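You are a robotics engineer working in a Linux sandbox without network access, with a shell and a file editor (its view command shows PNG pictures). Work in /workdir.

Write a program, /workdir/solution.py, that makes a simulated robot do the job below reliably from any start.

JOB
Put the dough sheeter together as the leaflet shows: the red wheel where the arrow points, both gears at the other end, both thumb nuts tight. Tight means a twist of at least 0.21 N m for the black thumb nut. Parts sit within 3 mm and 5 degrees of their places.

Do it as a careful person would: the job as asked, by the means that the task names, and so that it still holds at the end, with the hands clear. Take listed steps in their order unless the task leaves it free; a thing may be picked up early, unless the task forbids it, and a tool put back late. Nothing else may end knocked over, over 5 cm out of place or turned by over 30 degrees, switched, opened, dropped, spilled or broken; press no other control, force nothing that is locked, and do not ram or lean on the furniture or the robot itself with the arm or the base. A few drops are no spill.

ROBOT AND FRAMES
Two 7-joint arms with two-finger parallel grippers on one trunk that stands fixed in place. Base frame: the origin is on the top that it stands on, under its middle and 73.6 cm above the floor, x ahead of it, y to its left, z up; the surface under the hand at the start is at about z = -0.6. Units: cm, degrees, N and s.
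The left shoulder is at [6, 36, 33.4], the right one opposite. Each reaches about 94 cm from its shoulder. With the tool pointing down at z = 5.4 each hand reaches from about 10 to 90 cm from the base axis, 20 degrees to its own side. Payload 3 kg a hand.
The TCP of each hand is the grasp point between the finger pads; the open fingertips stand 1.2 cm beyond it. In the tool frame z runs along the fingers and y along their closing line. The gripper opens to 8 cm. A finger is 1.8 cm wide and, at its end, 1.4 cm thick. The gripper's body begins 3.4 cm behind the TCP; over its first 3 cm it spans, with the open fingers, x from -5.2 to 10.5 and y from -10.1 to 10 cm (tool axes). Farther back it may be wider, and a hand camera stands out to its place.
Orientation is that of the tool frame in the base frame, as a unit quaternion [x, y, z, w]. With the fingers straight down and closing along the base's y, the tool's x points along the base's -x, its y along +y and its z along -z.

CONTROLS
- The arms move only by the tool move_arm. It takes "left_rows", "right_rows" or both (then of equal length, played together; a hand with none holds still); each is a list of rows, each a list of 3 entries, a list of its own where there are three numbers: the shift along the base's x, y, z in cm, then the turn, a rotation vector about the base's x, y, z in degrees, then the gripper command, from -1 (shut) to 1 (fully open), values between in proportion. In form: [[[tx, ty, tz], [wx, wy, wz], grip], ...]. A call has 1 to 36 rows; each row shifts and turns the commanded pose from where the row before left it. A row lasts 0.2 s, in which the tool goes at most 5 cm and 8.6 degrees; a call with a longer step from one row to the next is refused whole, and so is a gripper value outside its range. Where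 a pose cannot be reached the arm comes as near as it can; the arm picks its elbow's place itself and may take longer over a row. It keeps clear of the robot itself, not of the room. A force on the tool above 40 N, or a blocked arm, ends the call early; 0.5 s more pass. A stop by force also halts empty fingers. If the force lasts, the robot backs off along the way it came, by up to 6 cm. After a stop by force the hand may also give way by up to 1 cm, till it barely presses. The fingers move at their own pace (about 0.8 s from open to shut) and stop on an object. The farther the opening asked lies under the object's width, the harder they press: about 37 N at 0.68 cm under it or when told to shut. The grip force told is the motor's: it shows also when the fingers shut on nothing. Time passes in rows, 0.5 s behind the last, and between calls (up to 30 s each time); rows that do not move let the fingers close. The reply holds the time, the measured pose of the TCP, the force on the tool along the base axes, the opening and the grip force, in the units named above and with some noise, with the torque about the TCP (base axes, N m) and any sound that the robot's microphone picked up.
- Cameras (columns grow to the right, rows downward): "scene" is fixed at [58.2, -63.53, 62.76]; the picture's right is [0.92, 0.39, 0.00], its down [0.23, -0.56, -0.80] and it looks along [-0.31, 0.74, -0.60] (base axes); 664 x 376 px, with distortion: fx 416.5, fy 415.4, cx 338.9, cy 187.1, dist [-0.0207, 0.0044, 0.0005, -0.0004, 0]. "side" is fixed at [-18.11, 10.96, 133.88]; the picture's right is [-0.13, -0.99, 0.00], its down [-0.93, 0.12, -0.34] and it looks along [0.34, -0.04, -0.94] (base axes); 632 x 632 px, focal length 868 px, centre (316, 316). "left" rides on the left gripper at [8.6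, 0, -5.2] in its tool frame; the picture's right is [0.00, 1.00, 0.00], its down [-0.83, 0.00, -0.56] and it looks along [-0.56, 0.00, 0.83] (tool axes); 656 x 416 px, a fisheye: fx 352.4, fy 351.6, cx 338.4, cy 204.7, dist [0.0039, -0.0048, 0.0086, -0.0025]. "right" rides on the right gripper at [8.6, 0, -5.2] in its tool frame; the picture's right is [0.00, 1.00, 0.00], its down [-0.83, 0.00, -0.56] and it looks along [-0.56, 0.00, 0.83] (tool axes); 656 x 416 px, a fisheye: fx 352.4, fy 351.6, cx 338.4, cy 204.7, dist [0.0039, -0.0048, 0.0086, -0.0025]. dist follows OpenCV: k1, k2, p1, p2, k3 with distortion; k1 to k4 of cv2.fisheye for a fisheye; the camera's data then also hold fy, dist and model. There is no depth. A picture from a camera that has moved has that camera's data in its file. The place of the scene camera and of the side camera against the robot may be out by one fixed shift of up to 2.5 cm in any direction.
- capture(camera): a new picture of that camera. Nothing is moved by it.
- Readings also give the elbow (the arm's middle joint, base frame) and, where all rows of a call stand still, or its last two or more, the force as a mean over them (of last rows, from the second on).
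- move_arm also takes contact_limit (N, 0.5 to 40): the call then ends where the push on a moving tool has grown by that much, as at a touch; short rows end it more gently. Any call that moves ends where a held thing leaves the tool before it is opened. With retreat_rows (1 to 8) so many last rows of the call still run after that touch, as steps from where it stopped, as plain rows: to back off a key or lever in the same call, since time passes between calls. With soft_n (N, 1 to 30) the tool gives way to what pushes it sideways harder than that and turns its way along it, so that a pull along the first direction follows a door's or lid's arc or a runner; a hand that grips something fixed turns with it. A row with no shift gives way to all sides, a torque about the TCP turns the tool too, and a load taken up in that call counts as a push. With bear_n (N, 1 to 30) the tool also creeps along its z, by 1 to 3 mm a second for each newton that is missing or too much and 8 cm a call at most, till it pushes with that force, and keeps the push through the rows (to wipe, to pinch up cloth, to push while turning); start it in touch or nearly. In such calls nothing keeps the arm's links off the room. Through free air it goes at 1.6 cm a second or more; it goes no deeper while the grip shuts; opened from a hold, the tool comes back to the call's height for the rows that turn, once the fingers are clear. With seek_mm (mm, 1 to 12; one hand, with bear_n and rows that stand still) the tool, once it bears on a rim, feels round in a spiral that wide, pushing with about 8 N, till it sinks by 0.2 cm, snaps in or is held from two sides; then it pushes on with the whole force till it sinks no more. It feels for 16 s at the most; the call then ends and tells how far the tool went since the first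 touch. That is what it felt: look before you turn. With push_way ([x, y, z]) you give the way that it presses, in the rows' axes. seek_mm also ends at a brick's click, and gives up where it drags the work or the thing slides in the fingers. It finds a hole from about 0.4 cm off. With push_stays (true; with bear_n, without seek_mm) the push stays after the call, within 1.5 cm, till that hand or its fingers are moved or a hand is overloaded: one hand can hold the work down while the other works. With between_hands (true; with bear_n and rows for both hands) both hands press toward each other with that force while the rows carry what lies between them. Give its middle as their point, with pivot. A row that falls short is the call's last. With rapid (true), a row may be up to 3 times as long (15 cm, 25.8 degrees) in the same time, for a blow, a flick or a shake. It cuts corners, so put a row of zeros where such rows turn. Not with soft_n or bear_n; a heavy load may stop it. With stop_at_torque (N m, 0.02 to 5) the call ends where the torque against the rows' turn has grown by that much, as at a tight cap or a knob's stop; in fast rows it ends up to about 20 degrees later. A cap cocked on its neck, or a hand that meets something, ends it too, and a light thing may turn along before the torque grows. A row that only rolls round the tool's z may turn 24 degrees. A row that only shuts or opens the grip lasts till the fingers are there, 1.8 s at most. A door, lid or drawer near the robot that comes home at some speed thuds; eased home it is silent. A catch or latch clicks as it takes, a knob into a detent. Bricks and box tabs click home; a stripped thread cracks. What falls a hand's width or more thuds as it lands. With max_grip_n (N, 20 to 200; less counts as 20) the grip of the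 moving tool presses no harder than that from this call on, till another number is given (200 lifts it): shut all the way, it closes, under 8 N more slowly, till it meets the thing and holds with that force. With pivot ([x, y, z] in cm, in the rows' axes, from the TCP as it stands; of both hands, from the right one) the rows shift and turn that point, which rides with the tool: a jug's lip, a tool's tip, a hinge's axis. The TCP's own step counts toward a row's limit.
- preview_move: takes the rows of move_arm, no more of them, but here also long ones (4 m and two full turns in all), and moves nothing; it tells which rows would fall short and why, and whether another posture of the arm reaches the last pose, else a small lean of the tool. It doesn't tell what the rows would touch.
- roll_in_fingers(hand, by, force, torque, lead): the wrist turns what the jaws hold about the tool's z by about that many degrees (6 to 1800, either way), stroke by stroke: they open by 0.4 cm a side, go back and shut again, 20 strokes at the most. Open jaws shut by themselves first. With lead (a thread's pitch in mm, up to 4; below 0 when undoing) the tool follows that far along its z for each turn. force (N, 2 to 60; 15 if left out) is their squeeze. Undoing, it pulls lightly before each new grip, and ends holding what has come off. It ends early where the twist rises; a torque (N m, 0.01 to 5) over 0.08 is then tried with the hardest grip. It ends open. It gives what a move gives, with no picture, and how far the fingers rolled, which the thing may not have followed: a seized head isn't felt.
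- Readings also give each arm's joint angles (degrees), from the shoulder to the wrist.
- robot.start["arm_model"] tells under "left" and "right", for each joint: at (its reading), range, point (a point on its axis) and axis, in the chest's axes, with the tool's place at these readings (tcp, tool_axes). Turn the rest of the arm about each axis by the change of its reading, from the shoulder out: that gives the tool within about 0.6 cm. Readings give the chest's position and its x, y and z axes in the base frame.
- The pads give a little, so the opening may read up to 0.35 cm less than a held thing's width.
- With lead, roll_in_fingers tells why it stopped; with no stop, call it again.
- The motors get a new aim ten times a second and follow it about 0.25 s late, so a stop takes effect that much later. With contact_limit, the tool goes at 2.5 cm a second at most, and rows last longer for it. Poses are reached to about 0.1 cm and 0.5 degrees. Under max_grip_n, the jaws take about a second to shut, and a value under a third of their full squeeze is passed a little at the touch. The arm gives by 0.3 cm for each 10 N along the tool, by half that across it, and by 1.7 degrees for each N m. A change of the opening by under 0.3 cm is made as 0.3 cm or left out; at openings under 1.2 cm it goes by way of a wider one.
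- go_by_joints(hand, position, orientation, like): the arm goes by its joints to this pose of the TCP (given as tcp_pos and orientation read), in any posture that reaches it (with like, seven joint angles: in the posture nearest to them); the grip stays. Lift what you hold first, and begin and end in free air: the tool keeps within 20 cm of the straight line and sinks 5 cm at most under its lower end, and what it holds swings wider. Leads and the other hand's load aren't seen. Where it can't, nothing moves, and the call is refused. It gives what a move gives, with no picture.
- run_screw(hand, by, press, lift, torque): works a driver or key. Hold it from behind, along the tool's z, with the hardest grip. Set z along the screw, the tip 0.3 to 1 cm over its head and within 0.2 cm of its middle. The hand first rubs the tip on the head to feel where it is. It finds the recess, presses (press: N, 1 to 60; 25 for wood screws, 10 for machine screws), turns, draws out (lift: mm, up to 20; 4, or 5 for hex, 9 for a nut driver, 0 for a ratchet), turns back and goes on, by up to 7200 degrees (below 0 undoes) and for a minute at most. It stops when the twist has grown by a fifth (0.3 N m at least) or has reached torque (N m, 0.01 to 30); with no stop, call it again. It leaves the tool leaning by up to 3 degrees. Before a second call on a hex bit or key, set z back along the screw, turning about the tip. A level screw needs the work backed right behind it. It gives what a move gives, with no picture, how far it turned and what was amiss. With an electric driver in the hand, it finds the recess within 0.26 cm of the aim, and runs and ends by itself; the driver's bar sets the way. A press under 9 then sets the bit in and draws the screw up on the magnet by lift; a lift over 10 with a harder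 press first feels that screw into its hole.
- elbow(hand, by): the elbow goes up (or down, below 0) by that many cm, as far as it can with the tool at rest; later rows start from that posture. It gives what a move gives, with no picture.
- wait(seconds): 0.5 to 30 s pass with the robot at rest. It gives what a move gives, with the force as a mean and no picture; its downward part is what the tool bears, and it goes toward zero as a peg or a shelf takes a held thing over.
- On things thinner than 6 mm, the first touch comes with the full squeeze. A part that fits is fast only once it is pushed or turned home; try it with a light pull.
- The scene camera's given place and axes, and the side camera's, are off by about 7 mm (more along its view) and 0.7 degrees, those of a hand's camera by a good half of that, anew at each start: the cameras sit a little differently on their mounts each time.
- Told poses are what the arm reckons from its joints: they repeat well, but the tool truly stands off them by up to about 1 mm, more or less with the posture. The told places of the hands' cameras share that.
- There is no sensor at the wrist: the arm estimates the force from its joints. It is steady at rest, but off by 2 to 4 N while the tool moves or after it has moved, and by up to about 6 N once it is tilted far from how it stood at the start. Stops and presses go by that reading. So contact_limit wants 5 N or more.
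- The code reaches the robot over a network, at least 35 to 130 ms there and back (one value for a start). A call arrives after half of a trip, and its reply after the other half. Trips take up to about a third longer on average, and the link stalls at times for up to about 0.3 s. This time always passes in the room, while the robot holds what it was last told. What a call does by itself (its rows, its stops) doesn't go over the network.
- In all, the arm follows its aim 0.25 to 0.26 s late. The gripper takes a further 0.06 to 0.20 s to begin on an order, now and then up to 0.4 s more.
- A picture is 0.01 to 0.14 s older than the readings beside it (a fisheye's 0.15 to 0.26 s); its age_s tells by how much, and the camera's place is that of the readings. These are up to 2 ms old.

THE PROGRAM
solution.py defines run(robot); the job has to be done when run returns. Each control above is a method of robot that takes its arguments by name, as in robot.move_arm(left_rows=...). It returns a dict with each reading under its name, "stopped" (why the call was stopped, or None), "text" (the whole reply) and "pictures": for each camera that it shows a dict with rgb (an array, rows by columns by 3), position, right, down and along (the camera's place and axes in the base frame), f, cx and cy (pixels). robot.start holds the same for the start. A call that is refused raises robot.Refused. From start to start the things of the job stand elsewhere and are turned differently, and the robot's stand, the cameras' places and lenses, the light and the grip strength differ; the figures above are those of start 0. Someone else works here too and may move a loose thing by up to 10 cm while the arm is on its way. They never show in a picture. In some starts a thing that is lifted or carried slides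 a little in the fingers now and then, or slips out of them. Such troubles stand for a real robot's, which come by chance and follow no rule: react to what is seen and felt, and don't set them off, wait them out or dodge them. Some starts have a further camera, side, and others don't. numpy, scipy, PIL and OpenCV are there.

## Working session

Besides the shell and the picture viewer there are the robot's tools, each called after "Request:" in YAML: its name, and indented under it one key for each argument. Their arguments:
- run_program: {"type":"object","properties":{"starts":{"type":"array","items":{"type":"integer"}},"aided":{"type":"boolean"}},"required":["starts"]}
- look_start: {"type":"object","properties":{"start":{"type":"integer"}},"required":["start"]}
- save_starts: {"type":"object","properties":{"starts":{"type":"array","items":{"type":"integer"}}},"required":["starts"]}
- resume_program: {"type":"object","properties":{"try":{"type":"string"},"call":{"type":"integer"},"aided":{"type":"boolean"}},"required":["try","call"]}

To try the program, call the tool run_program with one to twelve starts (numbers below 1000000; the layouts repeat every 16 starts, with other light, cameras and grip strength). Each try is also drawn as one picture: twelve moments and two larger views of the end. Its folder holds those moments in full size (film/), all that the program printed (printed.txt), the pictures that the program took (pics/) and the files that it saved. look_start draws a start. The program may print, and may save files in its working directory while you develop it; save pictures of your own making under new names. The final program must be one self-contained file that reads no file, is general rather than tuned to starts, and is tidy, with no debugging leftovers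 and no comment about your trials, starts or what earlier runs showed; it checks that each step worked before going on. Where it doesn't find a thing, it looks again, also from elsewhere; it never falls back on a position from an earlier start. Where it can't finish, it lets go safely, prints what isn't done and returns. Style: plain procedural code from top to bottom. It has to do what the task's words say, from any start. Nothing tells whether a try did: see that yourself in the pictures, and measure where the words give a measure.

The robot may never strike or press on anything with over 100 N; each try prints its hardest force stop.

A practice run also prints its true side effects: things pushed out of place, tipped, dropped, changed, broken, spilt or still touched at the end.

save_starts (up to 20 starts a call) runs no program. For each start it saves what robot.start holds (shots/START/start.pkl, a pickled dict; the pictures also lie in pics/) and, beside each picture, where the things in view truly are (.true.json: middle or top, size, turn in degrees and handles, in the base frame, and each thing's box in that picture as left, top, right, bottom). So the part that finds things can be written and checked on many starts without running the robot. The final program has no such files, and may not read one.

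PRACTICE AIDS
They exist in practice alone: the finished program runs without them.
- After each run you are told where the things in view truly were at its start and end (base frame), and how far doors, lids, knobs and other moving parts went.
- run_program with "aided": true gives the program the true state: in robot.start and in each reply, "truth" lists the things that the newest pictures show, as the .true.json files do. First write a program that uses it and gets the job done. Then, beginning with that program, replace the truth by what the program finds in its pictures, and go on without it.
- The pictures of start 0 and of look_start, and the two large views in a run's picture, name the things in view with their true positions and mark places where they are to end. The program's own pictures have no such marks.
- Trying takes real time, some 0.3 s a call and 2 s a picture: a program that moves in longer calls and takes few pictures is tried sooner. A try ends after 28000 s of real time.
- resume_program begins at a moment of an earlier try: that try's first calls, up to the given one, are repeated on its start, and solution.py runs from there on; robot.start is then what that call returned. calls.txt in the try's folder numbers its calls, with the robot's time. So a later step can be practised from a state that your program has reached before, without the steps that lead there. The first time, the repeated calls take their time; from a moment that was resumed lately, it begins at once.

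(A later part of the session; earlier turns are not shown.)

```bash
cd /workdir; cat src/h_parts.py
```

```text
# ---------------------------------------------------------------- finding the loose parts

def leanings(tilts, count):
    return [turn(turn(Z, 360 * index / count)[:, 0], tilt)
            for tilt in tilts for index in range(count if tilt % 180 else 1)]


def spun(axes, yaws):
    return [turn(Z, yaw) @ one for one in axes for yaw in yaws]


ROLLER_PATCHES = [('steel', 0, 5.5, 1.4, 0.4), ('brass', 7.4, 0.9, 0.7, 0), ('brass', -7.4, 0.9, 0.7, 0)]
ROLLER_ATTITUDES = spun([turn(Y, pitch) for pitch in range(-20, 21, 5)], (-4, 0, 4))
# For each kind: how many there are, how many seeds are tried, and the worth of a sure find; its colour patches as seen
# from above, their heights over the table and their level in the model; how far the seeds may be off, how they are
# turned, and the attitudes that the part may lie in.
KINDS = {
    'wheel roller': {
        'count': 1, 'seeds': 3, 'sure': 0.36,
        'patches': ROLLER_PATCHES + [('red', 9.3, 0.5, 2.4, 0)] * 2, 'heights': (3, 5), 'level': 0,
        'span': (1, 1, 1.25), 'yaws': range(0, 360, 6), 'attitudes': ROLLER_ATTITUDES},
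    'plain roller': {
        'count': 1, 'seeds': 3, 'sure': 0.36,
        'patches': ROLLER_PATCHES + [('white', -9.1, 0.4, 1.6, 0)], 'heights': (2.5, 5), 'level': 0,
        'span': (1, 1, 1.25), 'yaws': range(0, 360, 6), 'attitudes': ROLLER_ATTITUDES},
    'bridge': {
        'count': 1, 'seeds': 4, 'sure': 0.48,
        'patches': [('green', 0, 8, 2.5, 0.5)], 'heights': (1, 2.5), 'level': 0.5,
        'span': (1, 1, 1.25), 'yaws': range(0, 180, 6),
        'attitudes': spun(leanings((0, 7, 14), 8) + [turn(X, roll) for roll in range(26, 340, 14)], (-2, 2))},
    'plate': {
        'count': 2, 'seeds': 8, 'sure': 0.48,
        'patches': [('white', 0, 5, 2.4, 0.7)], 'heights': (1,), 'level': 0.5,
        'span': (0.75, 0.75, 1.25), 'yaws': range(0, 180, 6),
        'attitudes': spun(leanings((0, 10), 8) + [turn(X, roll) for roll in range(18, 350, 18)], (-2, 2))},
    'block': {
        'count': 4, 'seeds': 12, 'sure': 0.45,
        'patches': [('brass', 0, 0.7, 0.7, 0.7)], 'heights': (1.7,), 'level': 0,
        'span': (0.5, 0.5, 0.75), 'yaws': [0],
        'attitudes': (spun([np.eye(3), turn(X, 90), turn(Y, 90)], range(0, 180, 15))
                      + spun(leanings((28,), 6), range(0, 180, 20)))},
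    'nut': {
        'count': 2, 'seeds': 30, 'sure': 0.48,
        'patches': [('black', 0, 1.0, 1.0, 0.8)], 'heights': (1.7,), 'level': 0.2,
        'span': (0.5, 0.5, 0.75), 'yaws': [0], 'attitudes': leanings((0, 22, 45, 90, 140, 180), 10)},
}
# The turn after which a part looks much the same, and a weight for its fit upside down, where other edges show.
TWINS = {'plain roller': (pose(axes=turn(Z, 180)), 1), 'bridge': (pose(BRIDGE_THICKNESS * Z, turn(X, 180)), 0.8),
         'plate': (pose(0.58 * Z, turn(X, 180)), 0.9), 'nut': (pose(0.37 * Z, turn(X, 180)), 1.1)}


def colour_match(job, views, thing, at):
    """How well the pictures show a thing's colours at a pose; None where they don't show the place."""
    facts, found = KINDS[thing['kind']], []
    for view in views:
        seen = inverse(camera_of(job, view)) @ at
        screens = screens_in(job, view, screening(job, view, thing))
        for colour, x, length, width, _ in facts['patches']:
            spots = [(x + a * length, b * width, facts['level']) for a in (-0.8, -0.3, 0.3, 0.8) for b in (-0.7, 0.7)]
            points = apply(seen, np.array(spots) * thing['scale'])
            pixels = project(view['lens'], points)
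            good = (points[:, 2] > 1) & (pixels > 2).all(1) & (pixels < np.array(view['rgb'].shape[1::-1]) - 3).all(1)
            for solids, screen_seen, scale in screens:
                back = inverse(screen_seen)
                good &= ~hidden(solids, back[:3, 3] / scale, apply(back, points) / scale)
            found.extend(sample(colour_share(job, view, colour), pixels[None])[0, good])
    return np.mean(found) if len(found) >= 5 else None


def rate_pose(job, views, thing, guess):
    """The worth of a thing's best fit near a guess, by its edges and its colours, and that pose."""
    at, share = fit_thing(job, views, thing, guess)
    sunk = table_height(job) - thing_points(thing, at)[:, 2].min()
    if sunk > 0.3:
        at, share = fit_thing(job, views, thing, shifted(at, Z * (sunk - 0.1)), (1, 1, 0.001, 0.01, 0.01, 15))
    match = colour_match(job, views, thing, at)
    # Shade and glint can spoil the colours, so they count for less where the edges fit well.
    return 0 if match is None else share * np.sqrt(max(match, 0.8 * ramp(share, 0.45, 0.6))), at


def pin_down(job, views, thing, poses, span, tries):
    """Searches the poses for the one that fits the views; gives the thing that pose, and returns its worth."""
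    twin, weight = TWINS.get(thing['kind'], (None, 1))

    def merit(fit):
        return fit[0] * (weight if fit[1][2, 2] < -0.3 else 1)

    guesses = best_poses(job, views[:4], thing, poses, span, tries)
    fits = [(0, thing['pose'])] + [rate_pose(job, views, thing, guess) for guess in guesses]
    if twin is not None:
        fits.append(rate_pose(job, views, thing, max(fits, key=merit)[1] @ twin))
    worth, thing['pose'] = max(fits, key=merit)
    return worth


def overlaps(thing, other):
    """Whether a thing's middle lies in or right at another thing."""
    middle = apply(thing['pose'], [Z * KINDS[thing['kind']]['level']])
    return least_gap(other, middle) < (0.4 if other['kind'] in KINDS else -0.5 if other is FEET else -0.2)


def nut_holes(job, views, height, known, region):
    """Seeds for nuts that don't stand out from a dark ground: black discs with a darker middle."""
    maps = from_above(job, views, ['black', 'grain'], table_height(job) + height + 0.5, known)
    radius = np.hypot(*(np.indices((11, 11)) - 5)) * CELL / job['frame']['scale']
    hole, disc = (cells / cells.sum() for cells in (radius < 0.4, (radius > 0.55) & (radius < 1.2)))
    holes = 20 * cv2.filter2D(maps['grain'], -1, disc - hole) * cv2.filter2D(maps['black'], -1, disc) ** 3
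    return [(*peak, height) for peak in map_peaks({'holes': holes}, [('holes', 0, 0.1, 0.1, 0)], [0], 5, 2, region)]


def candidates(job, views, kind, region, wanted, lift):
    """Unknown things of a kind that the views show on the table, or so much over it; the likeliest first."""
    facts, peaks, found = KINDS[kind], [], []
    colours = sorted({patch[0] for patch in facts['patches']})
    known = [thing for thing in lying_things(job) if not lift or thing['kind'] == kind]
    for height in np.add(facts['heights'], lift):
        maps = from_above(job, views, colours, table_height(job) + height, known)
        peaks += [(*peak, height)
                  for peak in map_peaks(maps, facts['patches'], facts['yaws'], facts['seeds'], 3, region)]
    if kind == 'nut':
        peaks += [peak for height in (1, 2) for peak in nut_holes(job, views, height + lift, known, region)]
    for strength, place, yaw, height in sorted(peaks, key=lambda peak: -peak[0]):
        sure = [thing for thing in found if thing['worth'] > facts['sure']]
        if len(sure) >= wanted or strength < 0.1:
            break
        at = pose((*place, table_height(job) + height - facts['level']), turn(Z, yaw))
        thing = make_thing(kind, at, job['frame']['scale'])
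        near = best_views(job, views, thing, 6)
        if near and not any(overlaps(thing, other) for other in sure + [FEET]):
            poses = [at @ pose(axes=axes) for axes in facts['attitudes']]
            worth = pin_down(job, near, thing, poses, facts['span'], 3)
            witnesses = sum(colour_match(job, [view], thing, thing['pose']) is not None for view in near)
            thing['worth'] = worth * min(1, 0.4 + strength) * min(1, 0.25 + 0.2 * witnesses)
            found.append(thing)
    kept = []
    for thing in sorted(found, key=lambda thing: -thing['worth']):
        if thing['worth'] > 0.25 and not any(overlaps(thing, other) for other in kept + lying_things(job) + [FEET]):
            kept.append(thing)
    return kept
```

```bash
cd /workdir; cat src/i_sight.py
```

```text
# ---------------------------------------------------------------- close looks

SIDES = np.array([turn(Z, bearing) @ turn(Y, lean)[:, 2] for lean in (12, 34, 50) for bearing in range(0, 360, 30)])
# Where a hand's camera looks from and at to see its half of the table.
SURVEY = [((42, 14, 42), (30, 6, 0)), ((24, 12, 42), (36, 2, 0)), ((22, 22, 42), (13, 16, 0)),
          ((28, 38, 42), (26, 46, 0)), ((44, 38, 42), (48, 46, 0)), ((44, 22, 42), (56, 24, 0))]


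def size_of(thing):
    return np.linalg.norm(model_points(thing['model']), axis=1).max() * thing['scale']


def look_at(job, hand, thing, earlier, span):
    """A picture of a thing from a side that shows it well and differs from the earlier views, or None."""
    scene, points = surroundings(job, hand), thinned(thing_points(thing), size_of(thing) / 2)
    middle = (points.min(0) + points.max(0)) / 2
    eyes, here = middle + span * SIDES, tool_now(job, hand) @ job['mounts'][hand]
    cost = 0.4 * np.linalg.norm(eyes - here[:3, 3], axis=1) + 60 * np.abs(SIDES[:, 2] - 0.83)
    for view in earlier:
        cost += 90 * np.maximum(0, 1.05 - np.linalg.norm(SIDES - unit(camera_of(job, view)[:3, 3] - middle), axis=1))
    screens = [(other['model']['solids'], inverse(other['pose']), other['scale'])
               for other in lying_things(job, [thing]) if distance(other['pose'], pose(middle)) < span + size_of(other)]
    for index, eye in enumerate(eyes):
        unseen = np.zeros(len(points), bool)
        for solids, back, scale in screens:
            unseen |= hidden(solids, apply(back, eye) / scale, apply(back, points + 0.4 * Z) / scale)
        cost[index] += 120 * unseen.mean()
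    for steepest, count in ((25, 4), (50, 14), (70, len(eyes))):
        for eye in eyes[np.argsort(cost)[:count]]:
            view = look_from(job, hand, eye, middle, scene, steepest)
            if view:
                return view
    return None


def look_round(job, hand, thing, count, span, earlier=()):
    """The earlier views of a thing and so many more."""
    take_turn(job, hand)
    views = list(earlier)
    for _ in range(count):
        views += filter(None, [look_at(job, hand, thing, views, span)])
    return views


def survey(job, spread=0):
    """Pictures of the whole table from both hands."""
    views = []
    for hand, side in (('right', -1), ('left', 1)):
        take_turn(job, hand)
        scene = surroundings(job, hand)
        for eye, target in SURVEY:
            eye = np.multiply(eye, (1, side, 1)) + job['chance'].uniform(-spread, spread, 3)
            views += filter(None, [look_from(job, hand, eye, np.multiply(target, (1, side, 1)), scene)])
    return views


def level_out(thing):
    """Turns a roller's z upwards, and takes a part that lies all but flat to lie flat."""
    axes = thing['pose'][:3, :3]
    upright = max([a * axis for axis in axes.T for a in SIGNS], key=lambda way: way[2])
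    if 'roller' in thing['kind']:
        across = unit(np.cross(Z, axes[:, 0]))
        axes = np.c_[axes[:, 0], across, np.cross(axes[:, 0], across)]
    elif np.radians(slant(upright)) * size_of(thing) < 0.12:
        axes = turn(np.cross(upright, Z) + 1e-9, slant(upright)) @ axes
    thing['pose'] = pose(thing['pose'][:3, 3], axes)


def forget(job, thing):
    job['things'] = [other for other in job['things'] if other is not thing]


def loose_parts(job, kind=None):
    return [thing for thing in lying_things(job) if thing['kind'] in KINDS and not thing['placed']
            and kind in (None, thing['kind'])]


def search_region(job):
    return on_table(job, 1) & (GRID[..., 0] > -3) & ~footprint(job['leaflet'], 1)


def missing(job, kind):
    return KINDS[kind]['count'] - sum(thing['kind'] == kind for thing in job['things'])


def add_parts(job, views, kind, region, least=0.25, lift=0):
    """Takes up the missing parts of a kind that the views show in a region."""
    found = candidates(job, views, kind, region, missing(job, kind), lift) if missing(job, kind) else []
    for thing in found:
        thing['worth'] -= 0.1 * sum(np.linalg.norm(place - thing['pose'][:3, 3]) < 1.5 for place in job['vain'])
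        debug('candidate', kind, thing['pose'][:3, 3], round(thing['worth'], 2), round(slant(thing['pose'][:3, 2])))
    for thing in sorted(found, key=lambda thing: -thing['worth'])[:missing(job, kind)]:
        if thing['worth'] > least:
            level_out(thing)
            job['things'].append(thing)


def look_for(job, kind, place=None):
    """Looks for missing parts: round a place where one was, all over the table, and on the frame."""
    views, wanted, sure = [], missing(job, kind) - 1, KINDS[kind]['sure']
    if place is not None:
        spot = make_thing('spot', pose((*place[:2], table_height(job) + 2)), 1.0, MODELS['block'])
        views += look_round(job, hands_for(job, place)[0], spot, 4, 34)
        add_parts(job, views, kind, search_region(job) & (np.linalg.norm(GRID - place[:2], axis=-1) < 22), 0.8 * sure)
    if missing(job, kind) > wanted:
        views += survey(job, 4)
        add_parts(job, views, kind, search_region(job), 0.75 * sure)
    if missing(job, kind) > wanted:
        near = [view for hand in HANDS for view in look_round(job, hand, job['frame'], 4, 25)]
        for lift in (0, 1, 4.5, 6, 7.5, 10, 11.5, 13, 14.5):
            add_parts(job, near, kind, footprint(job['frame'], 1), 0.85 * sure, lift)
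        add_parts(job, views + near, kind, search_region(job), 0.2)


def find_again(job, thing):
    forget(job, thing)
    look_for(job, thing['kind'], thing['pose'][:3, 3])


def inspect(job, thing):
    """Pins a part down from nearby, and sees that its neighbours have not moved; tells whether the part is there."""
    hand, span = hands_for(job, thing['pose'][:3, 3])[0], 21 + size_of(thing) / 2
    views = look_round(job, hand, thing, 2, span) or look_round(job, OTHER[hand], thing, 2, span)
    facts, start = KINDS[thing['kind']], thing['pose']
    poses = [pose(start[:3, 3], axes @ start[:3, :3]) for axes in spun([np.eye(3)], range(-6, 7, 3))]
    worth = pin_down(job, views, thing, poses, (1, 1, 1), 2) if views else 0
    if views and (worth < facts['sure'] + 0.1 or size_of(thing) < 3):
        views = look_round(job, views[0]['hand'], thing, int(worth < facts['sure']), span, views)
        poses = [pose(start[:3, 3], axes) for axes in spun(facts['attitudes'], [heading(start[:3, 0])])]
        worth = pin_down(job, views, thing, [thing['pose'], *poses], (1, 1, 1), 5)
    level_out(thing)
    debug('inspect', thing['kind'], [view['name'] for view in views], round(worth, 2), thing['pose'][:3, 3], thing['pose'][:3, 3] - start[:3, 3], thing['pose'][2, :3])
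    thing['worth'] = worth
    if worth < 0.7 * facts['sure']:
        job['vain'].append(start[:3, 3])
        return False
    for other in neighbours(job, thing, 16):
        match = colour_match(job, views, other, other['pose'])
        debug('  neighbour', other['kind'], other['pose'][:2, 3], match and round(match, 2))
        if (match is not None and match < 0.15
                and fit_thing(job, views, other, other['pose'], (0.3, 0.3, 0.3, 3, 3, 3))[1] < 0.33):
            find_again(job, other)
    return True


def seated(job, hand, thing):
    """Looks whether a part sits at its place. If not, it counts as a loose part where it is seen."""
    goal, views = thing['pose'], []

    def off(at):
        return np.linalg.norm(thing_points(thing, at) - thing_points(thing, goal), axis=1).max()

    for _ in range(2):
        views = look_round(job, hand, thing, 2, 20, views)
        at, share = fit_thing(job, views, thing, goal, (0.15, 0.15, 0.4, 2, 2, 2))
        debug('seated', [view['name'] for view in views], round(share, 2), at[:3, 3] - goal[:3, 3], round(off(at), 2))
        if share > 0.42 and off(at) < 0.3:
            break
    else:
        poses = [pose(goal[:3, 3] + 1.5 * Z, axes @ goal[:3, :3]) for axes in leanings((0, 6, 12), 8)]
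        for guess in best_poses(job, views, thing, poses, (0.5, 0.5, 1.75), 4):
            other, other_share = fit_thing(job, views, thing, guess)
            at, share = max((at, share), (other, other_share - 0.06), key=lambda fit: fit[1])
        debug('seated?', round(share, 2), at[:3, 3] - goal[:3, 3], round(off(at), 2))
    thing['placed'] = share > 0.3 and off(at) < 0.45
    if not thing['placed']:
        thing['pose'] = at
    return thing['placed']


def read_arrow(job, views):
    """How many more views show the red arrow on the frame's base pointing along the frame's x than against it."""
    frame, votes = job['frame'], 0
    spots = np.stack(np.meshgrid(np.arange(-2.2, 2.21, 0.05), np.arange(-0.9, 0.91, 0.05)), -1)
    x, y = np.moveaxis(np.abs(spots[6:-6, 6:-6]), -1, 0)
    arrow = np.where(spots[6:-6, 6:-6, 0] < 0.45, y < 0.17, y < 0.45 * (1.6 - x) / 1.15).astype(np.float32)
    for side in SIGNS:
        points = np.dstack([spots + (0, side * 7.45), np.full(spots.shape[:2], BASE_TOP + 0.05)])
        for view in views:
            seen = inverse(camera_of(job, view)) @ frame['pose']
            if not hidden(frame['model']['solids'], inverse(seen)[:3, 3] / frame['scale'], points[18, ::8]).any():
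                red = sample(tints(view['rgb'])[..., 0], project(view['lens'], apply(seen, points * frame['scale'])))
                back, ahead = (cv2.matchTemplate(red, arrow[:, ::a].copy(), cv2.TM_CCOEFF_NORMED).max() for a in SIGNS)
                debug('arrow', side, round(back, 2), round(ahead, 2))
                votes += ramp(max(back, ahead), 0.6, 0.75) * np.clip((ahead - back) / 0.08, -1, 1)
    return votes
```

```bash
cd /workdir; cat src/a_head.py src/b_models.py src/c_edges.py
```

```text
"""Assembles the dough sheeter with two arms and their hand cameras.

The hands survey the table. The frame and the loose parts are found by their colours, and pinned down by fitting their
shapes to the edges in the pictures. Then, in the leaflet's order, each part is looked at from nearby, taken, sighted in
over the frame, put in and looked at again; the thumb nuts are run down and their twist is tested. A part that has been
moved or has slipped is looked for anew, and one that lies badly is first laid elsewhere.

Lengths are cm, angles degrees unless named otherwise. A pose is a 4 x 4 matrix.
"""
import cv2
import numpy as np
from scipy.spatial import cKDTree
from scipy.spatial.distance import cdist
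from scipy.spatial.transform import Rotation

HANDS = ('left', 'right')
OTHER = {'left': 'right', 'right': 'left'}
X, Y, Z = np.eye(3)
DOWN = np.diag([-1.0, 1.0, -1.0])


# ---------------------------------------------------------------- poses

def turn(axis, degrees):
    """Rotation matrix about an axis."""
    axis = np.asarray(axis, float)
    return cv2.Rodrigues(axis / np.linalg.norm(axis) * np.radians(degrees))[0]


def pose(place=(0, 0, 0), axes=None):
    matrix = np.eye(4)
    matrix[:3, 3] = place
    if axes is not None:
        matrix[:3, :3] = axes
    return matrix


def nudge(six):
    """Pose from a shift and a rotation vector in degrees."""
    return pose(six[:3], cv2.Rodrigues(np.radians(six[3:6]))[0])


def inverse(matrix):
    return pose(-matrix[:3, :3].T @ matrix[:3, 3], matrix[:3, :3].T)


def apply(matrix, points):
    return np.asarray(points, float) @ matrix[:3, :3].T + matrix[:3, 3]


def shifted(matrix, by):
    return pose(matrix[:3, 3] + by, matrix[:3, :3])


def rotation_vector(axes):
    return np.degrees(Rotation.from_matrix(axes).as_rotvec())


def angle_between(first, second):
    cosine = (np.trace(first[:3, :3].T @ second[:3, :3]) - 1) / 2
    return np.degrees(np.arccos(np.clip(cosine, -1, 1)))


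def distance(first, second):
    return np.linalg.norm(first[:3, 3] - second[:3, 3])


def unit(vector):
    return vector / np.maximum(np.linalg.norm(vector, axis=-1, keepdims=True), 1e-9)


def heading(vector):
    return np.degrees(np.arctan2(vector[1], vector[0]))


def slant(vector):
    """How far a direction is from straight up."""
    return np.degrees(np.arccos(np.clip(vector[2], -1, 1)))


def wrapped(degrees):
    return (degrees + 180) % 360 - 180


# ---------------------------------------------------------------- shapes
# A solid is a row: kind, middle, half sizes, and how much x and y taper upwards. The sheeter's parts are given at a
# nominal size; the one scale that they share is measured on the frame.

BOX, ROD_X, ROD_Z, HOLE = range(4)
SIGNS = (-1, 1)


def box(middle, half, taper=(0, 0)):
    return [BOX, *middle, *half, *taper]


def rod_x(start, end, radius, z=0.0):
    return [ROD_X, (start + end) / 2, 0, z, (end - start) / 2, radius, radius, 0, 0]


def rod_z(x, y, foot, top, radius, kind=ROD_Z):
    return [kind, x, y, (foot + top) / 2, radius, radius, (top - foot) / 2, 0, 0]


def pillar(x, y, foot, top, half_x, half_y, taper=(0, 0)):
    return box((x, y, (foot + top) / 2), (half_x, half_y, (top - foot) / 2), taper)


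def bevelled(x, half, height, taper):
    """A box whose top and foot are drawn in over a height."""
    flat = half[2] - height
    return [pillar(x, 0, -flat, flat, *half[:2]), pillar(x, 0, flat, half[2], *half[:2], taper),
            pillar(x, 0, -half[2], -flat, *np.subtract(half[:2], taper), np.negative(taper))]


def model(solids, spacing):
    return {'solids': np.array(solids, float), 'spacing': spacing}


def parts_board(half_length, half_width):
    return model([pillar(0, 0, 0, 1.0, half_length, half_width)]
                 + [pillar(a * 4.95, half_width - 4.8, 1.0, 1.85, 0.6, 3.1) for a in SIGNS], 0.4)


# The frame's x runs along the rollers towards the wheel, z = 0 is the table.
UPRIGHT_X, STUD_Y, PIN_X, PIN_Y = 7.27, 2.07, 3.53, 6.05
BASE_TOP, SLOT_FLOOR, PIN_POST_TOP, PIN_TOP, UPRIGHT_TOP, STUD_TOP = 0.78, 4.42, 6.76, 7.42, 13.02, 15.1
BRIDGE_THICKNESS = 0.78
CORNERS = [(a, b) for a in SIGNS for b in SIGNS]
ROLLER = [rod_x(-5.98, 5.98, 2.01), rod_x(-6.22, 6.22, 1.31), rod_x(-9.48, -8.64, 2.18)]
MODELS = {
    'frame': model(
        [pillar(0, 0, 0, BASE_TOP, 10.0, 8.5)]
        + [pillar(a * UPRIGHT_X, 0, BASE_TOP, SLOT_FLOOR, 0.79, 1.06) for a in SIGNS]
        + [rod_z(a * UPRIGHT_X, a * STUD_Y, UPRIGHT_TOP, STUD_TOP, 0.39) for a in SIGNS]
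        + [pillar(a * UPRIGHT_X, b * 2.085, BASE_TOP, 12.7, 0.79, 1.025) for a, b in CORNERS]
        + [pillar(a * UPRIGHT_X, b * 2.085, 12.7, UPRIGHT_TOP, 0.79, 1.025, (0.18, 0.18)) for a, b in CORNERS]
        + [pillar(a * PIN_X, b * PIN_Y, BASE_TOP, PIN_POST_TOP, 0.84, 1.15) for a, b in CORNERS]
        + [rod_z(a * PIN_X, b * PIN_Y, PIN_POST_TOP, PIN_TOP, 0.3) for a, b in CORNERS]
        + [rod_z(a * 8.55, b * 7.07, BASE_TOP, 0.92, 0.51) for a, b in CORNERS], 0.5),
    'wheel roller': model(ROLLER + [rod_x(-8.64, 8.68, 1.0), rod_x(8.68, 9.88, 3.43)], 0.3),
    'plain roller': model(ROLLER + [rod_x(-8.64, 8.06, 1.0)], 0.3),
    'block': model(bevelled(0, (0.85, 1.01, 1.1), 0.14, (0, 0.12))
                   + [solid for a in SIGNS for solid in bevelled(a * 0.995, (0.14, 1.4, 0.67), 0.16, (0.045, 0))],
                   0.25),
    'bridge': model([pillar(0, 0, 0, BRIDGE_THICKNESS, 8.52, 2.94), pillar(0, 0, BRIDGE_THICKNESS, 2.68, 3.36, 0.69)]
                    + [rod_z(a * UPRIGHT_X, a * STUD_Y, 0, BRIDGE_THICKNESS, 0.45, HOLE) for a in SIGNS], 0.3),
    'nut': model([rod_z(0, 0, -0.35, 0.72, 1.43), rod_z(0, 0, -0.75, -0.35, 0.9),
                  rod_z(0, 0, -0.75, 0.72, 0.39, HOLE)], 0.15),
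    'plate': model([pillar(0, 0, 0, 0.58, 5.16, 2.83)] + [pillar(a * 5.415, 0, 0, 2.35, 0.255, 2.83) for a in SIGNS]
                   + [rod_z(a * PIN_X, 0, 0, 0.58, 0.42, HOLE) for a in SIGNS], 0.25),
    'rest': model([pillar(0, 0, 0, 1.0, 9.62, 8.01)]
                  + [pillar(a * 7.3, b * 4.56, 1.0, 3.95, 0.58, 1.9) for a, b in CORNERS]
                  + [pillar(a * 7.3, b * 4.56 + c * 1.5, 3.95, 5.15, 0.58, 0.4) for a, b in CORNERS for c in SIGNS],
                  0.4),
}
STANDS = ('frame', 'board', 'rest')
SHEET = model([box((0, 0, -0.1), (20.45, 15.3, 0.1))], 1.0)
LEAFLET = model([box((0, 0, -7), (20.9, 15.6, 7))], 0.8)
LEAFLET_LEAN = 57.5
WHEEL_SWEEP = np.array([rod_x(8.85, 9.7, 3.58), rod_x(9.9, 12.3, 3.2)])

# The hand in the tool's axes, and the robot's fixed parts in the base frame.
CAMERA_AXES = turn(Y, -34.23) @ turn(Z, 90)
NOMINAL_MOUNT = pose((8.55, 0, -5.1), CAMERA_AXES)
HAND_BODY = [
    (pose(), np.array([pillar(0, 0, -5.2, -3.4, 1.9, 10.05), pillar(0, 0, -7.4, -5.2, 2.55, 10.2),
                       pillar(0, 0, -10.8, -7.4, 3.15, 10.4), pillar(0, 0, -14.6, -10.8, 2.4, 10.2),
                       pillar(-4.1, 0, -8.6, -4.45, 1.1, 1.65), rod_z(0, 0, -19, -10.7, 4.5)])),
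    (pose((9.1, 0, -6.45), CAMERA_AXES), np.array([box((0, 0, 0), (1.3, 1.3, 1.35))])),
    (pose((5.7, 0, -8.4), turn(Y, -29)), np.array([box((0, 0, 0), (3.6, 0.55, 0.6))]))]
ROBOT_FIXED = [
    (pose(), np.array([rod_z(0, 0, -1, 6, 5.1), pillar(-2.3, 0, 6, 11.5, 10.1, 2.8)]
                      + [pillar(3, a * 36, -1, 0, 13, 10) for a in SIGNS]
                      + [pillar(-1.5, a * 36, 0, 9, 8.2, 9.4) for a in SIGNS]
                      + [rod_z(6, a * 36, 0, 14, 7.3) for a in SIGNS])),
    (pose((0.3, 0, 11), turn(Y, -11.5)), np.array([rod_z(0, 0, 0, 75, 2.0), pillar(1, 0, 70, 90, 8, 8)]))]
# The robot keeps its hands this far from the arms' feet.
KEEP_CLEAR = [(pose(), np.array([rod_z(6, a * 36, *zone) for a in SIGNS
                                 for zone in ((0, 4.5, 8.9), (4.5, 18, 10.25))]))]


def finger_solids(opening):
    return np.array([pillar(0, a * (opening / 2 + (inner + outer) / 2), back, tip, half, (outer - inner) / 2)
                     for a in SIGNS for back, tip, inner, outer, half in (
                         (-0.2, 1.2, 0, 1.42, 0.9), (-1.4, -0.2, 0, 1.95, 0.95), (-3.4, -1.4, 0.2, 2.6, 1.05))])


def surface_points(solids, spacing):
    """Points all over the solids' faces."""
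    found = []
    for solid in solids[solids[:, 0] != HOLE]:
        lines = [np.linspace(-1, 1, int(np.ceil(2 * half / spacing)) + 1) for half in solid[4:7]]
        spots = np.stack(np.meshgrid(*lines, indexing='ij'), -1).reshape(-1, 3)
        spots = spots[np.abs(spots).max(1) == 1]
        if solid[0] != BOX:
            across = [1, 2] if solid[0] == ROD_X else [0, 1]
            spots[:, across] = unit(spots[:, across]) * np.abs(spots[:, across]).max(1, keepdims=True)
        found.append(solid_points(solid[None], np.zeros(len(spots), int), spots))
    points = np.concatenate(found)
    return points[inside_distance(solids, points) > -0.02]


# ---------------------------------------------------------------- cameras and edge fitting

def project(lens, points):
    """Pixels of points given in the axes of a fisheye camera."""
    radius = np.maximum(np.hypot(points[..., 0], points[..., 1]), 1e-9)
    angle = np.arctan2(radius, points[..., 2])
    square = angle * angle
    k = lens['dist']
    spread = angle * (1 + square * (k[0] + square * (k[1] + square * (k[2] + square * k[3])))) / radius
    return points[..., :2] * spread[..., None] * lens['f'] + lens['centre']


def inside_distance(solids, points):
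    """Signed distance from each point to the nearest of the solids."""
    solids = solids[solids[:, 0] != HOLE]
    offset = np.abs(points[:, None, :] - solids[:, 1:4])
    over = offset - solids[:, 4:7]
    over[..., :2] += np.minimum(solids[:, 7:9], 0)
    for kind, (first, second) in ((ROD_X, (1, 2)), (ROD_Z, (0, 1))):
        rods = solids[:, 0] == kind
        if rods.any():
            radial = np.hypot(offset[:, rods, first], offset[:, rods, second])
            over[:, rods, first] = radial - solids[rods, 4 + first]
            over[:, rods, second] = -1e3
    outside = np.sqrt((np.maximum(over, 0) ** 2).sum(-1))
    return (outside + np.minimum(over.max(-1), 0)).min(1)


def hidden(solids, eye, points, shrink=0.04):
    """Which points the solids hide from an eye, all in the solids' own axes."""
    solids = solids[solids[:, 0] != HOLE]
    start = eye - solids[:, 1:4]
    way = (points - eye)[:, None, :] + 1e-9
    half = solids[:, 4:7] - shrink
    half[:, :2] -= np.maximum(solids[:, 7:9], 0)
    first, second = (-half - start) / way, (half - start) / way
    enter, leave = np.minimum(first, second).max(-1), np.maximum(first, second).min(-1)
    for kind, across in ((ROD_X, [1, 2]), (ROD_Z, [0, 1])):
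        rods = solids[:, 0] == kind
        if rods.any():
            origin, direction = start[rods][:, across], way[:, :, across]
            a = (direction ** 2).sum(-1)
            b = (direction * origin).sum(-1)
            root = b * b - a * ((origin ** 2).sum(-1) - half[rods, across[0]] ** 2)
            reach = np.sqrt(np.maximum(root, 0))
            enter[:, rods] = np.maximum(enter[:, rods], (-b - reach) / a)
            leave[:, rods] = np.where(root > 0, np.minimum(leave[:, rods], (-b + reach) / a), -1)
    return ((enter < leave) & (enter < 1) & (leave > 0)).any(1)


def solid_points(solids, owner, spots):
    """Points given as shares of their solids' half sizes."""
    half = solids[owner, 4:7].copy()
    half[:, :2] -= solids[owner, 7:9] * (spots[:, 2:3] + 1) / 2
    return solids[owner, 1:4] + half * spots


def crease_spots(solids, spacing):
    """Samples of the sharp edges: owning solid, spot, and a second spot further along the edge."""
    rows = []
    for index, solid in enumerate(solids):
        if solid[0] == BOX:
            for axis in range(3):
                count = max(2, int(round(2 * solid[4 + axis] / spacing)))
                for first in (-1, 1):
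                    for second in (-1, 1):
                        for share in (np.arange(count) + 0.5) / count * 2 - 1:
                            spot = np.roll([share, first, second], axis)
                            rows.append([index, *spot, *(spot + 0.01 * np.eye(3)[axis])])
        else:
            axis = 0 if solid[0] == ROD_X else 2
            count = max(12, int(2 * np.pi * solid[5] / spacing))
            for end in (-1, 1):
                for angle in np.arange(count) * 2 * np.pi / count:
                    rows.append([index, *np.roll([end, np.cos(angle), np.sin(angle)], axis),
                                 *np.roll([end, np.cos(angle + 0.01), np.sin(angle + 0.01)], axis)])
    rows = np.array(rows)
    owner, spots, ahead = rows[:, 0].astype(int), rows[:, 1:4], rows[:, 4:7]
    points = solid_points(solids, owner, spots)
    along = unit(solid_points(solids, owner, ahead) - points)
    side = unit(np.cross(along, np.where(np.abs(along[:, 2:3]) > 0.9, X, Z) + 1e-6))
    side = np.where((solids[owner, :1] == ROD_X), X, side)
    other = np.cross(along, side)
    filled = sum(inside_distance(solids, points + 0.03 * (a * side + b * other)) < 0
                 for a in (-1, 1) for b in (-1, 1))
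    bevel = ((solids[owner, 7:9] != 0) & (np.abs(spots[:, :2]) == 1)).any(1)
    sharp = (filled % 2 == 1) | bevel | (solids[owner, 0] == HOLE)
    return owner[sharp], spots[sharp], ahead[sharp]


def outline_spots(shape, eye):
    """The sharp edges plus the flanks of the round solids as an eye sees them."""
    solids = shape['solids']
    if 'creases' not in shape:
        shape['creases'] = crease_spots(solids, shape['spacing'])
    owner, spots, ahead = ([part] for part in shape['creases'])
    for index in np.flatnonzero((solids[:, 0] == ROD_X) | (solids[:, 0] == ROD_Z)):
        axis = 0 if solids[index, 0] == ROD_X else 2
        _, a, b = np.roll(eye - solids[index, 1:4], -axis)
        count = int(round(2 * solids[index, 4 + axis] / shape['spacing']))
        if count == 0 or np.hypot(a, b) <= solids[index, 5]:
            continue
        shares = (np.arange(count) + 0.5) / count * 2 - 1
        for sign in (-1, 1):
            angle = np.arctan2(b, a) + sign * np.arccos(solids[index, 5] / np.hypot(a, b))
            flank = np.roll(np.c_[shares, np.tile([np.cos(angle), np.sin(angle)], (count, 1))], axis, 1)
            owner.append(np.full(count, index))
            spots.append(flank)
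            ahead.append(flank + 0.01 * np.eye(3)[axis])
    return np.concatenate(owner), np.concatenate(spots), np.concatenate(ahead)


def visible_edges(view, shape, seen, scale, screens):
    """Edge samples that show in a view; seen and the screens' poses are in the camera's axes."""
    solids = shape['solids']
    eye = inverse(seen)[:3, 3] / scale
    owner, spots, ahead = outline_spots(shape, eye)
    points = solid_points(solids, owner, spots)
    in_camera = apply(seen, points * scale)
    pixels = project(view['lens'], in_camera)
    step = project(view['lens'], apply(seen, solid_points(solids, owner, ahead) * scale)) - pixels
    height, width = view['image'].shape[:2]
    good = (in_camera[:, 2] > 1) & (pixels > 5).all(1) & (pixels < [width - 6, height - 6]).all(1)
    good[good] = ~hidden(solids, eye, points[good] + 0.03 * unit(eye - points[good]))
    good &= (solids[owner, 0] != HOLE) | (spots[:, 2] * (eye[2] - solids[owner, 3]) > 0)
    for screen, screen_seen, screen_scale in screens:
        back = inverse(screen_seen)
        good[good] = ~hidden(screen, back[:3, 3] / screen_scale, apply(back, in_camera[good]) / screen_scale)
    along = unit(step[good])
    return {'points': points[good], 'pixels': pixels[good], 'normal': np.c_[-along[:, 1], along[:, 0]]}


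def sample(image, pixels):
    pixels = pixels.astype(np.float32)
    return cv2.remap(image, pixels[..., 0], pixels[..., 1], cv2.INTER_LINEAR, borderMode=cv2.BORDER_REPLICATE)


def edge_candidates(view, edges, reach):
    """For each sample the offsets along its normal of the strongest colour steps, with their strengths."""
    steps = np.arange(-reach - 1.5, reach + 1.6, 0.5)
    normal = edges['normal']
    along = np.c_[normal[:, 1], -normal[:, 0]]
    line = edges['pixels'][:, None] + steps[None, :, None] * normal[:, None]
    profile = sum(sample(view['image'], line + side * along[:, None]) for side in (-1.3, 0, 1.3)) / 3
    slope = np.linalg.norm(profile[:, 4:] - profile[:, :-4], axis=-1)
    before, here, after = slope[:, :-2], slope[:, 1:-1], slope[:, 2:]
    peaks = np.where((here >= before) & (here > after), here, 0)
    offsets = steps[3:-3] + 0.25 * (before - after) / np.minimum(before - 2 * here + after, -1e-6)
    best = np.argsort(-peaks, 1)[:, :4]
    rows = np.arange(len(peaks))[:, None]
    strength = np.clip((peaks[rows, best] - view['grain']) / (peaks[rows, best] + 2 * view['grain']), 0, 1)
    return np.where(strength > 0, offsets[rows, best], 1e3), strength


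def fit_edges(sights, place, spread, reaches):
    """Fits models to the edges in pictures.

    sights: (view, model, screens) each. place(values) gives for each sight the model's pose in the
    camera's axes and its scale. spread tells how far from zero the values are likely to be.
    Returns the values and the share of the edges that were found.
    """
    spread = np.asarray(spread, float)
    values, share = np.zeros(len(spread)), 0.0

    def offsets_of(found, at):
        placed = place(at)
        return np.concatenate([
            ((project(sights[index][0]['lens'], apply(placed[index][0], edges['points'] * placed[index][1]))
              - edges['pixels']) * edges['normal']).sum(1) for index, edges in found])

    for reach in reaches:
        found = [(index, visible_edges(view, shape, seen, scale, screens))
                 for index, ((view, shape, screens), (seen, scale)) in enumerate(zip(sights, place(values)))]
        found = [(index, edges) for index, edges in found if len(edges['points'])]
        if sum(len(edges['points']) for _, edges in found) < 30:
            return values, 0.0
        steps = [edge_candidates(sights[index][0], edges, reach) for index, edges in found]
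        offsets, strength = (np.concatenate(part) for part in zip(*steps))
        slope = np.array([offsets_of(found, values + step) / 1e-3 for step in np.eye(len(values)) * 1e-3]).T
        change = np.zeros(len(values))
        for width in np.geomspace(reach * 0.6, max(0.6, reach * 0.2), 6):
            miss = offsets - (slope @ change)[:, None]
            pull = strength * np.exp(-0.5 * (miss / width) ** 2)
            pull = pull / (pull.sum(1, keepdims=True) + 0.15) * strength / max(width, 1.0) ** 2
            change += np.linalg.solve(slope.T @ (slope * pull.sum(1)[:, None]) + np.diag(spread ** -2.0),
                                      slope.T @ (pull * miss).sum(1) - (values + change) / spread ** 2)
        miss = offsets - (slope @ change)[:, None]
        share = float(np.mean((np.sqrt(strength) * np.exp(-0.5 * (miss / 0.8) ** 2)).max(1)))
        values = values + change
    return values, share


def told_pose(picture):
    """Where the robot reckons that a picture's camera was."""
    axes = np.c_[picture['right'], picture['down'], picture['along']]
    return pose(picture['position'], Rotation.from_matrix(axes).as_matrix())


def make_view(picture, hand, mount, opening):
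    """A hand camera's picture made ready for fitting; tool is the hand's pose when it was taken."""
    image = cv2.GaussianBlur(np.log(picture['rgb'].astype(np.float32) + 30), (0, 0), 0.6)
    steps = np.linalg.norm(image[:, 2:] - image[:, :-2], axis=-1)
    lens = {'f': np.array([picture['f'], picture['fy']]), 'dist': np.asarray(picture['dist']),
            'centre': np.array([picture['cx'], picture['cy']])}
    return {'hand': hand, 'rgb': picture['rgb'], 'image': image, 'lens': lens, 'opening': opening,
            'tool': told_pose(picture) @ inverse(mount), 'grain': max(0.012, 1.3 * float(np.median(steps)))}
```

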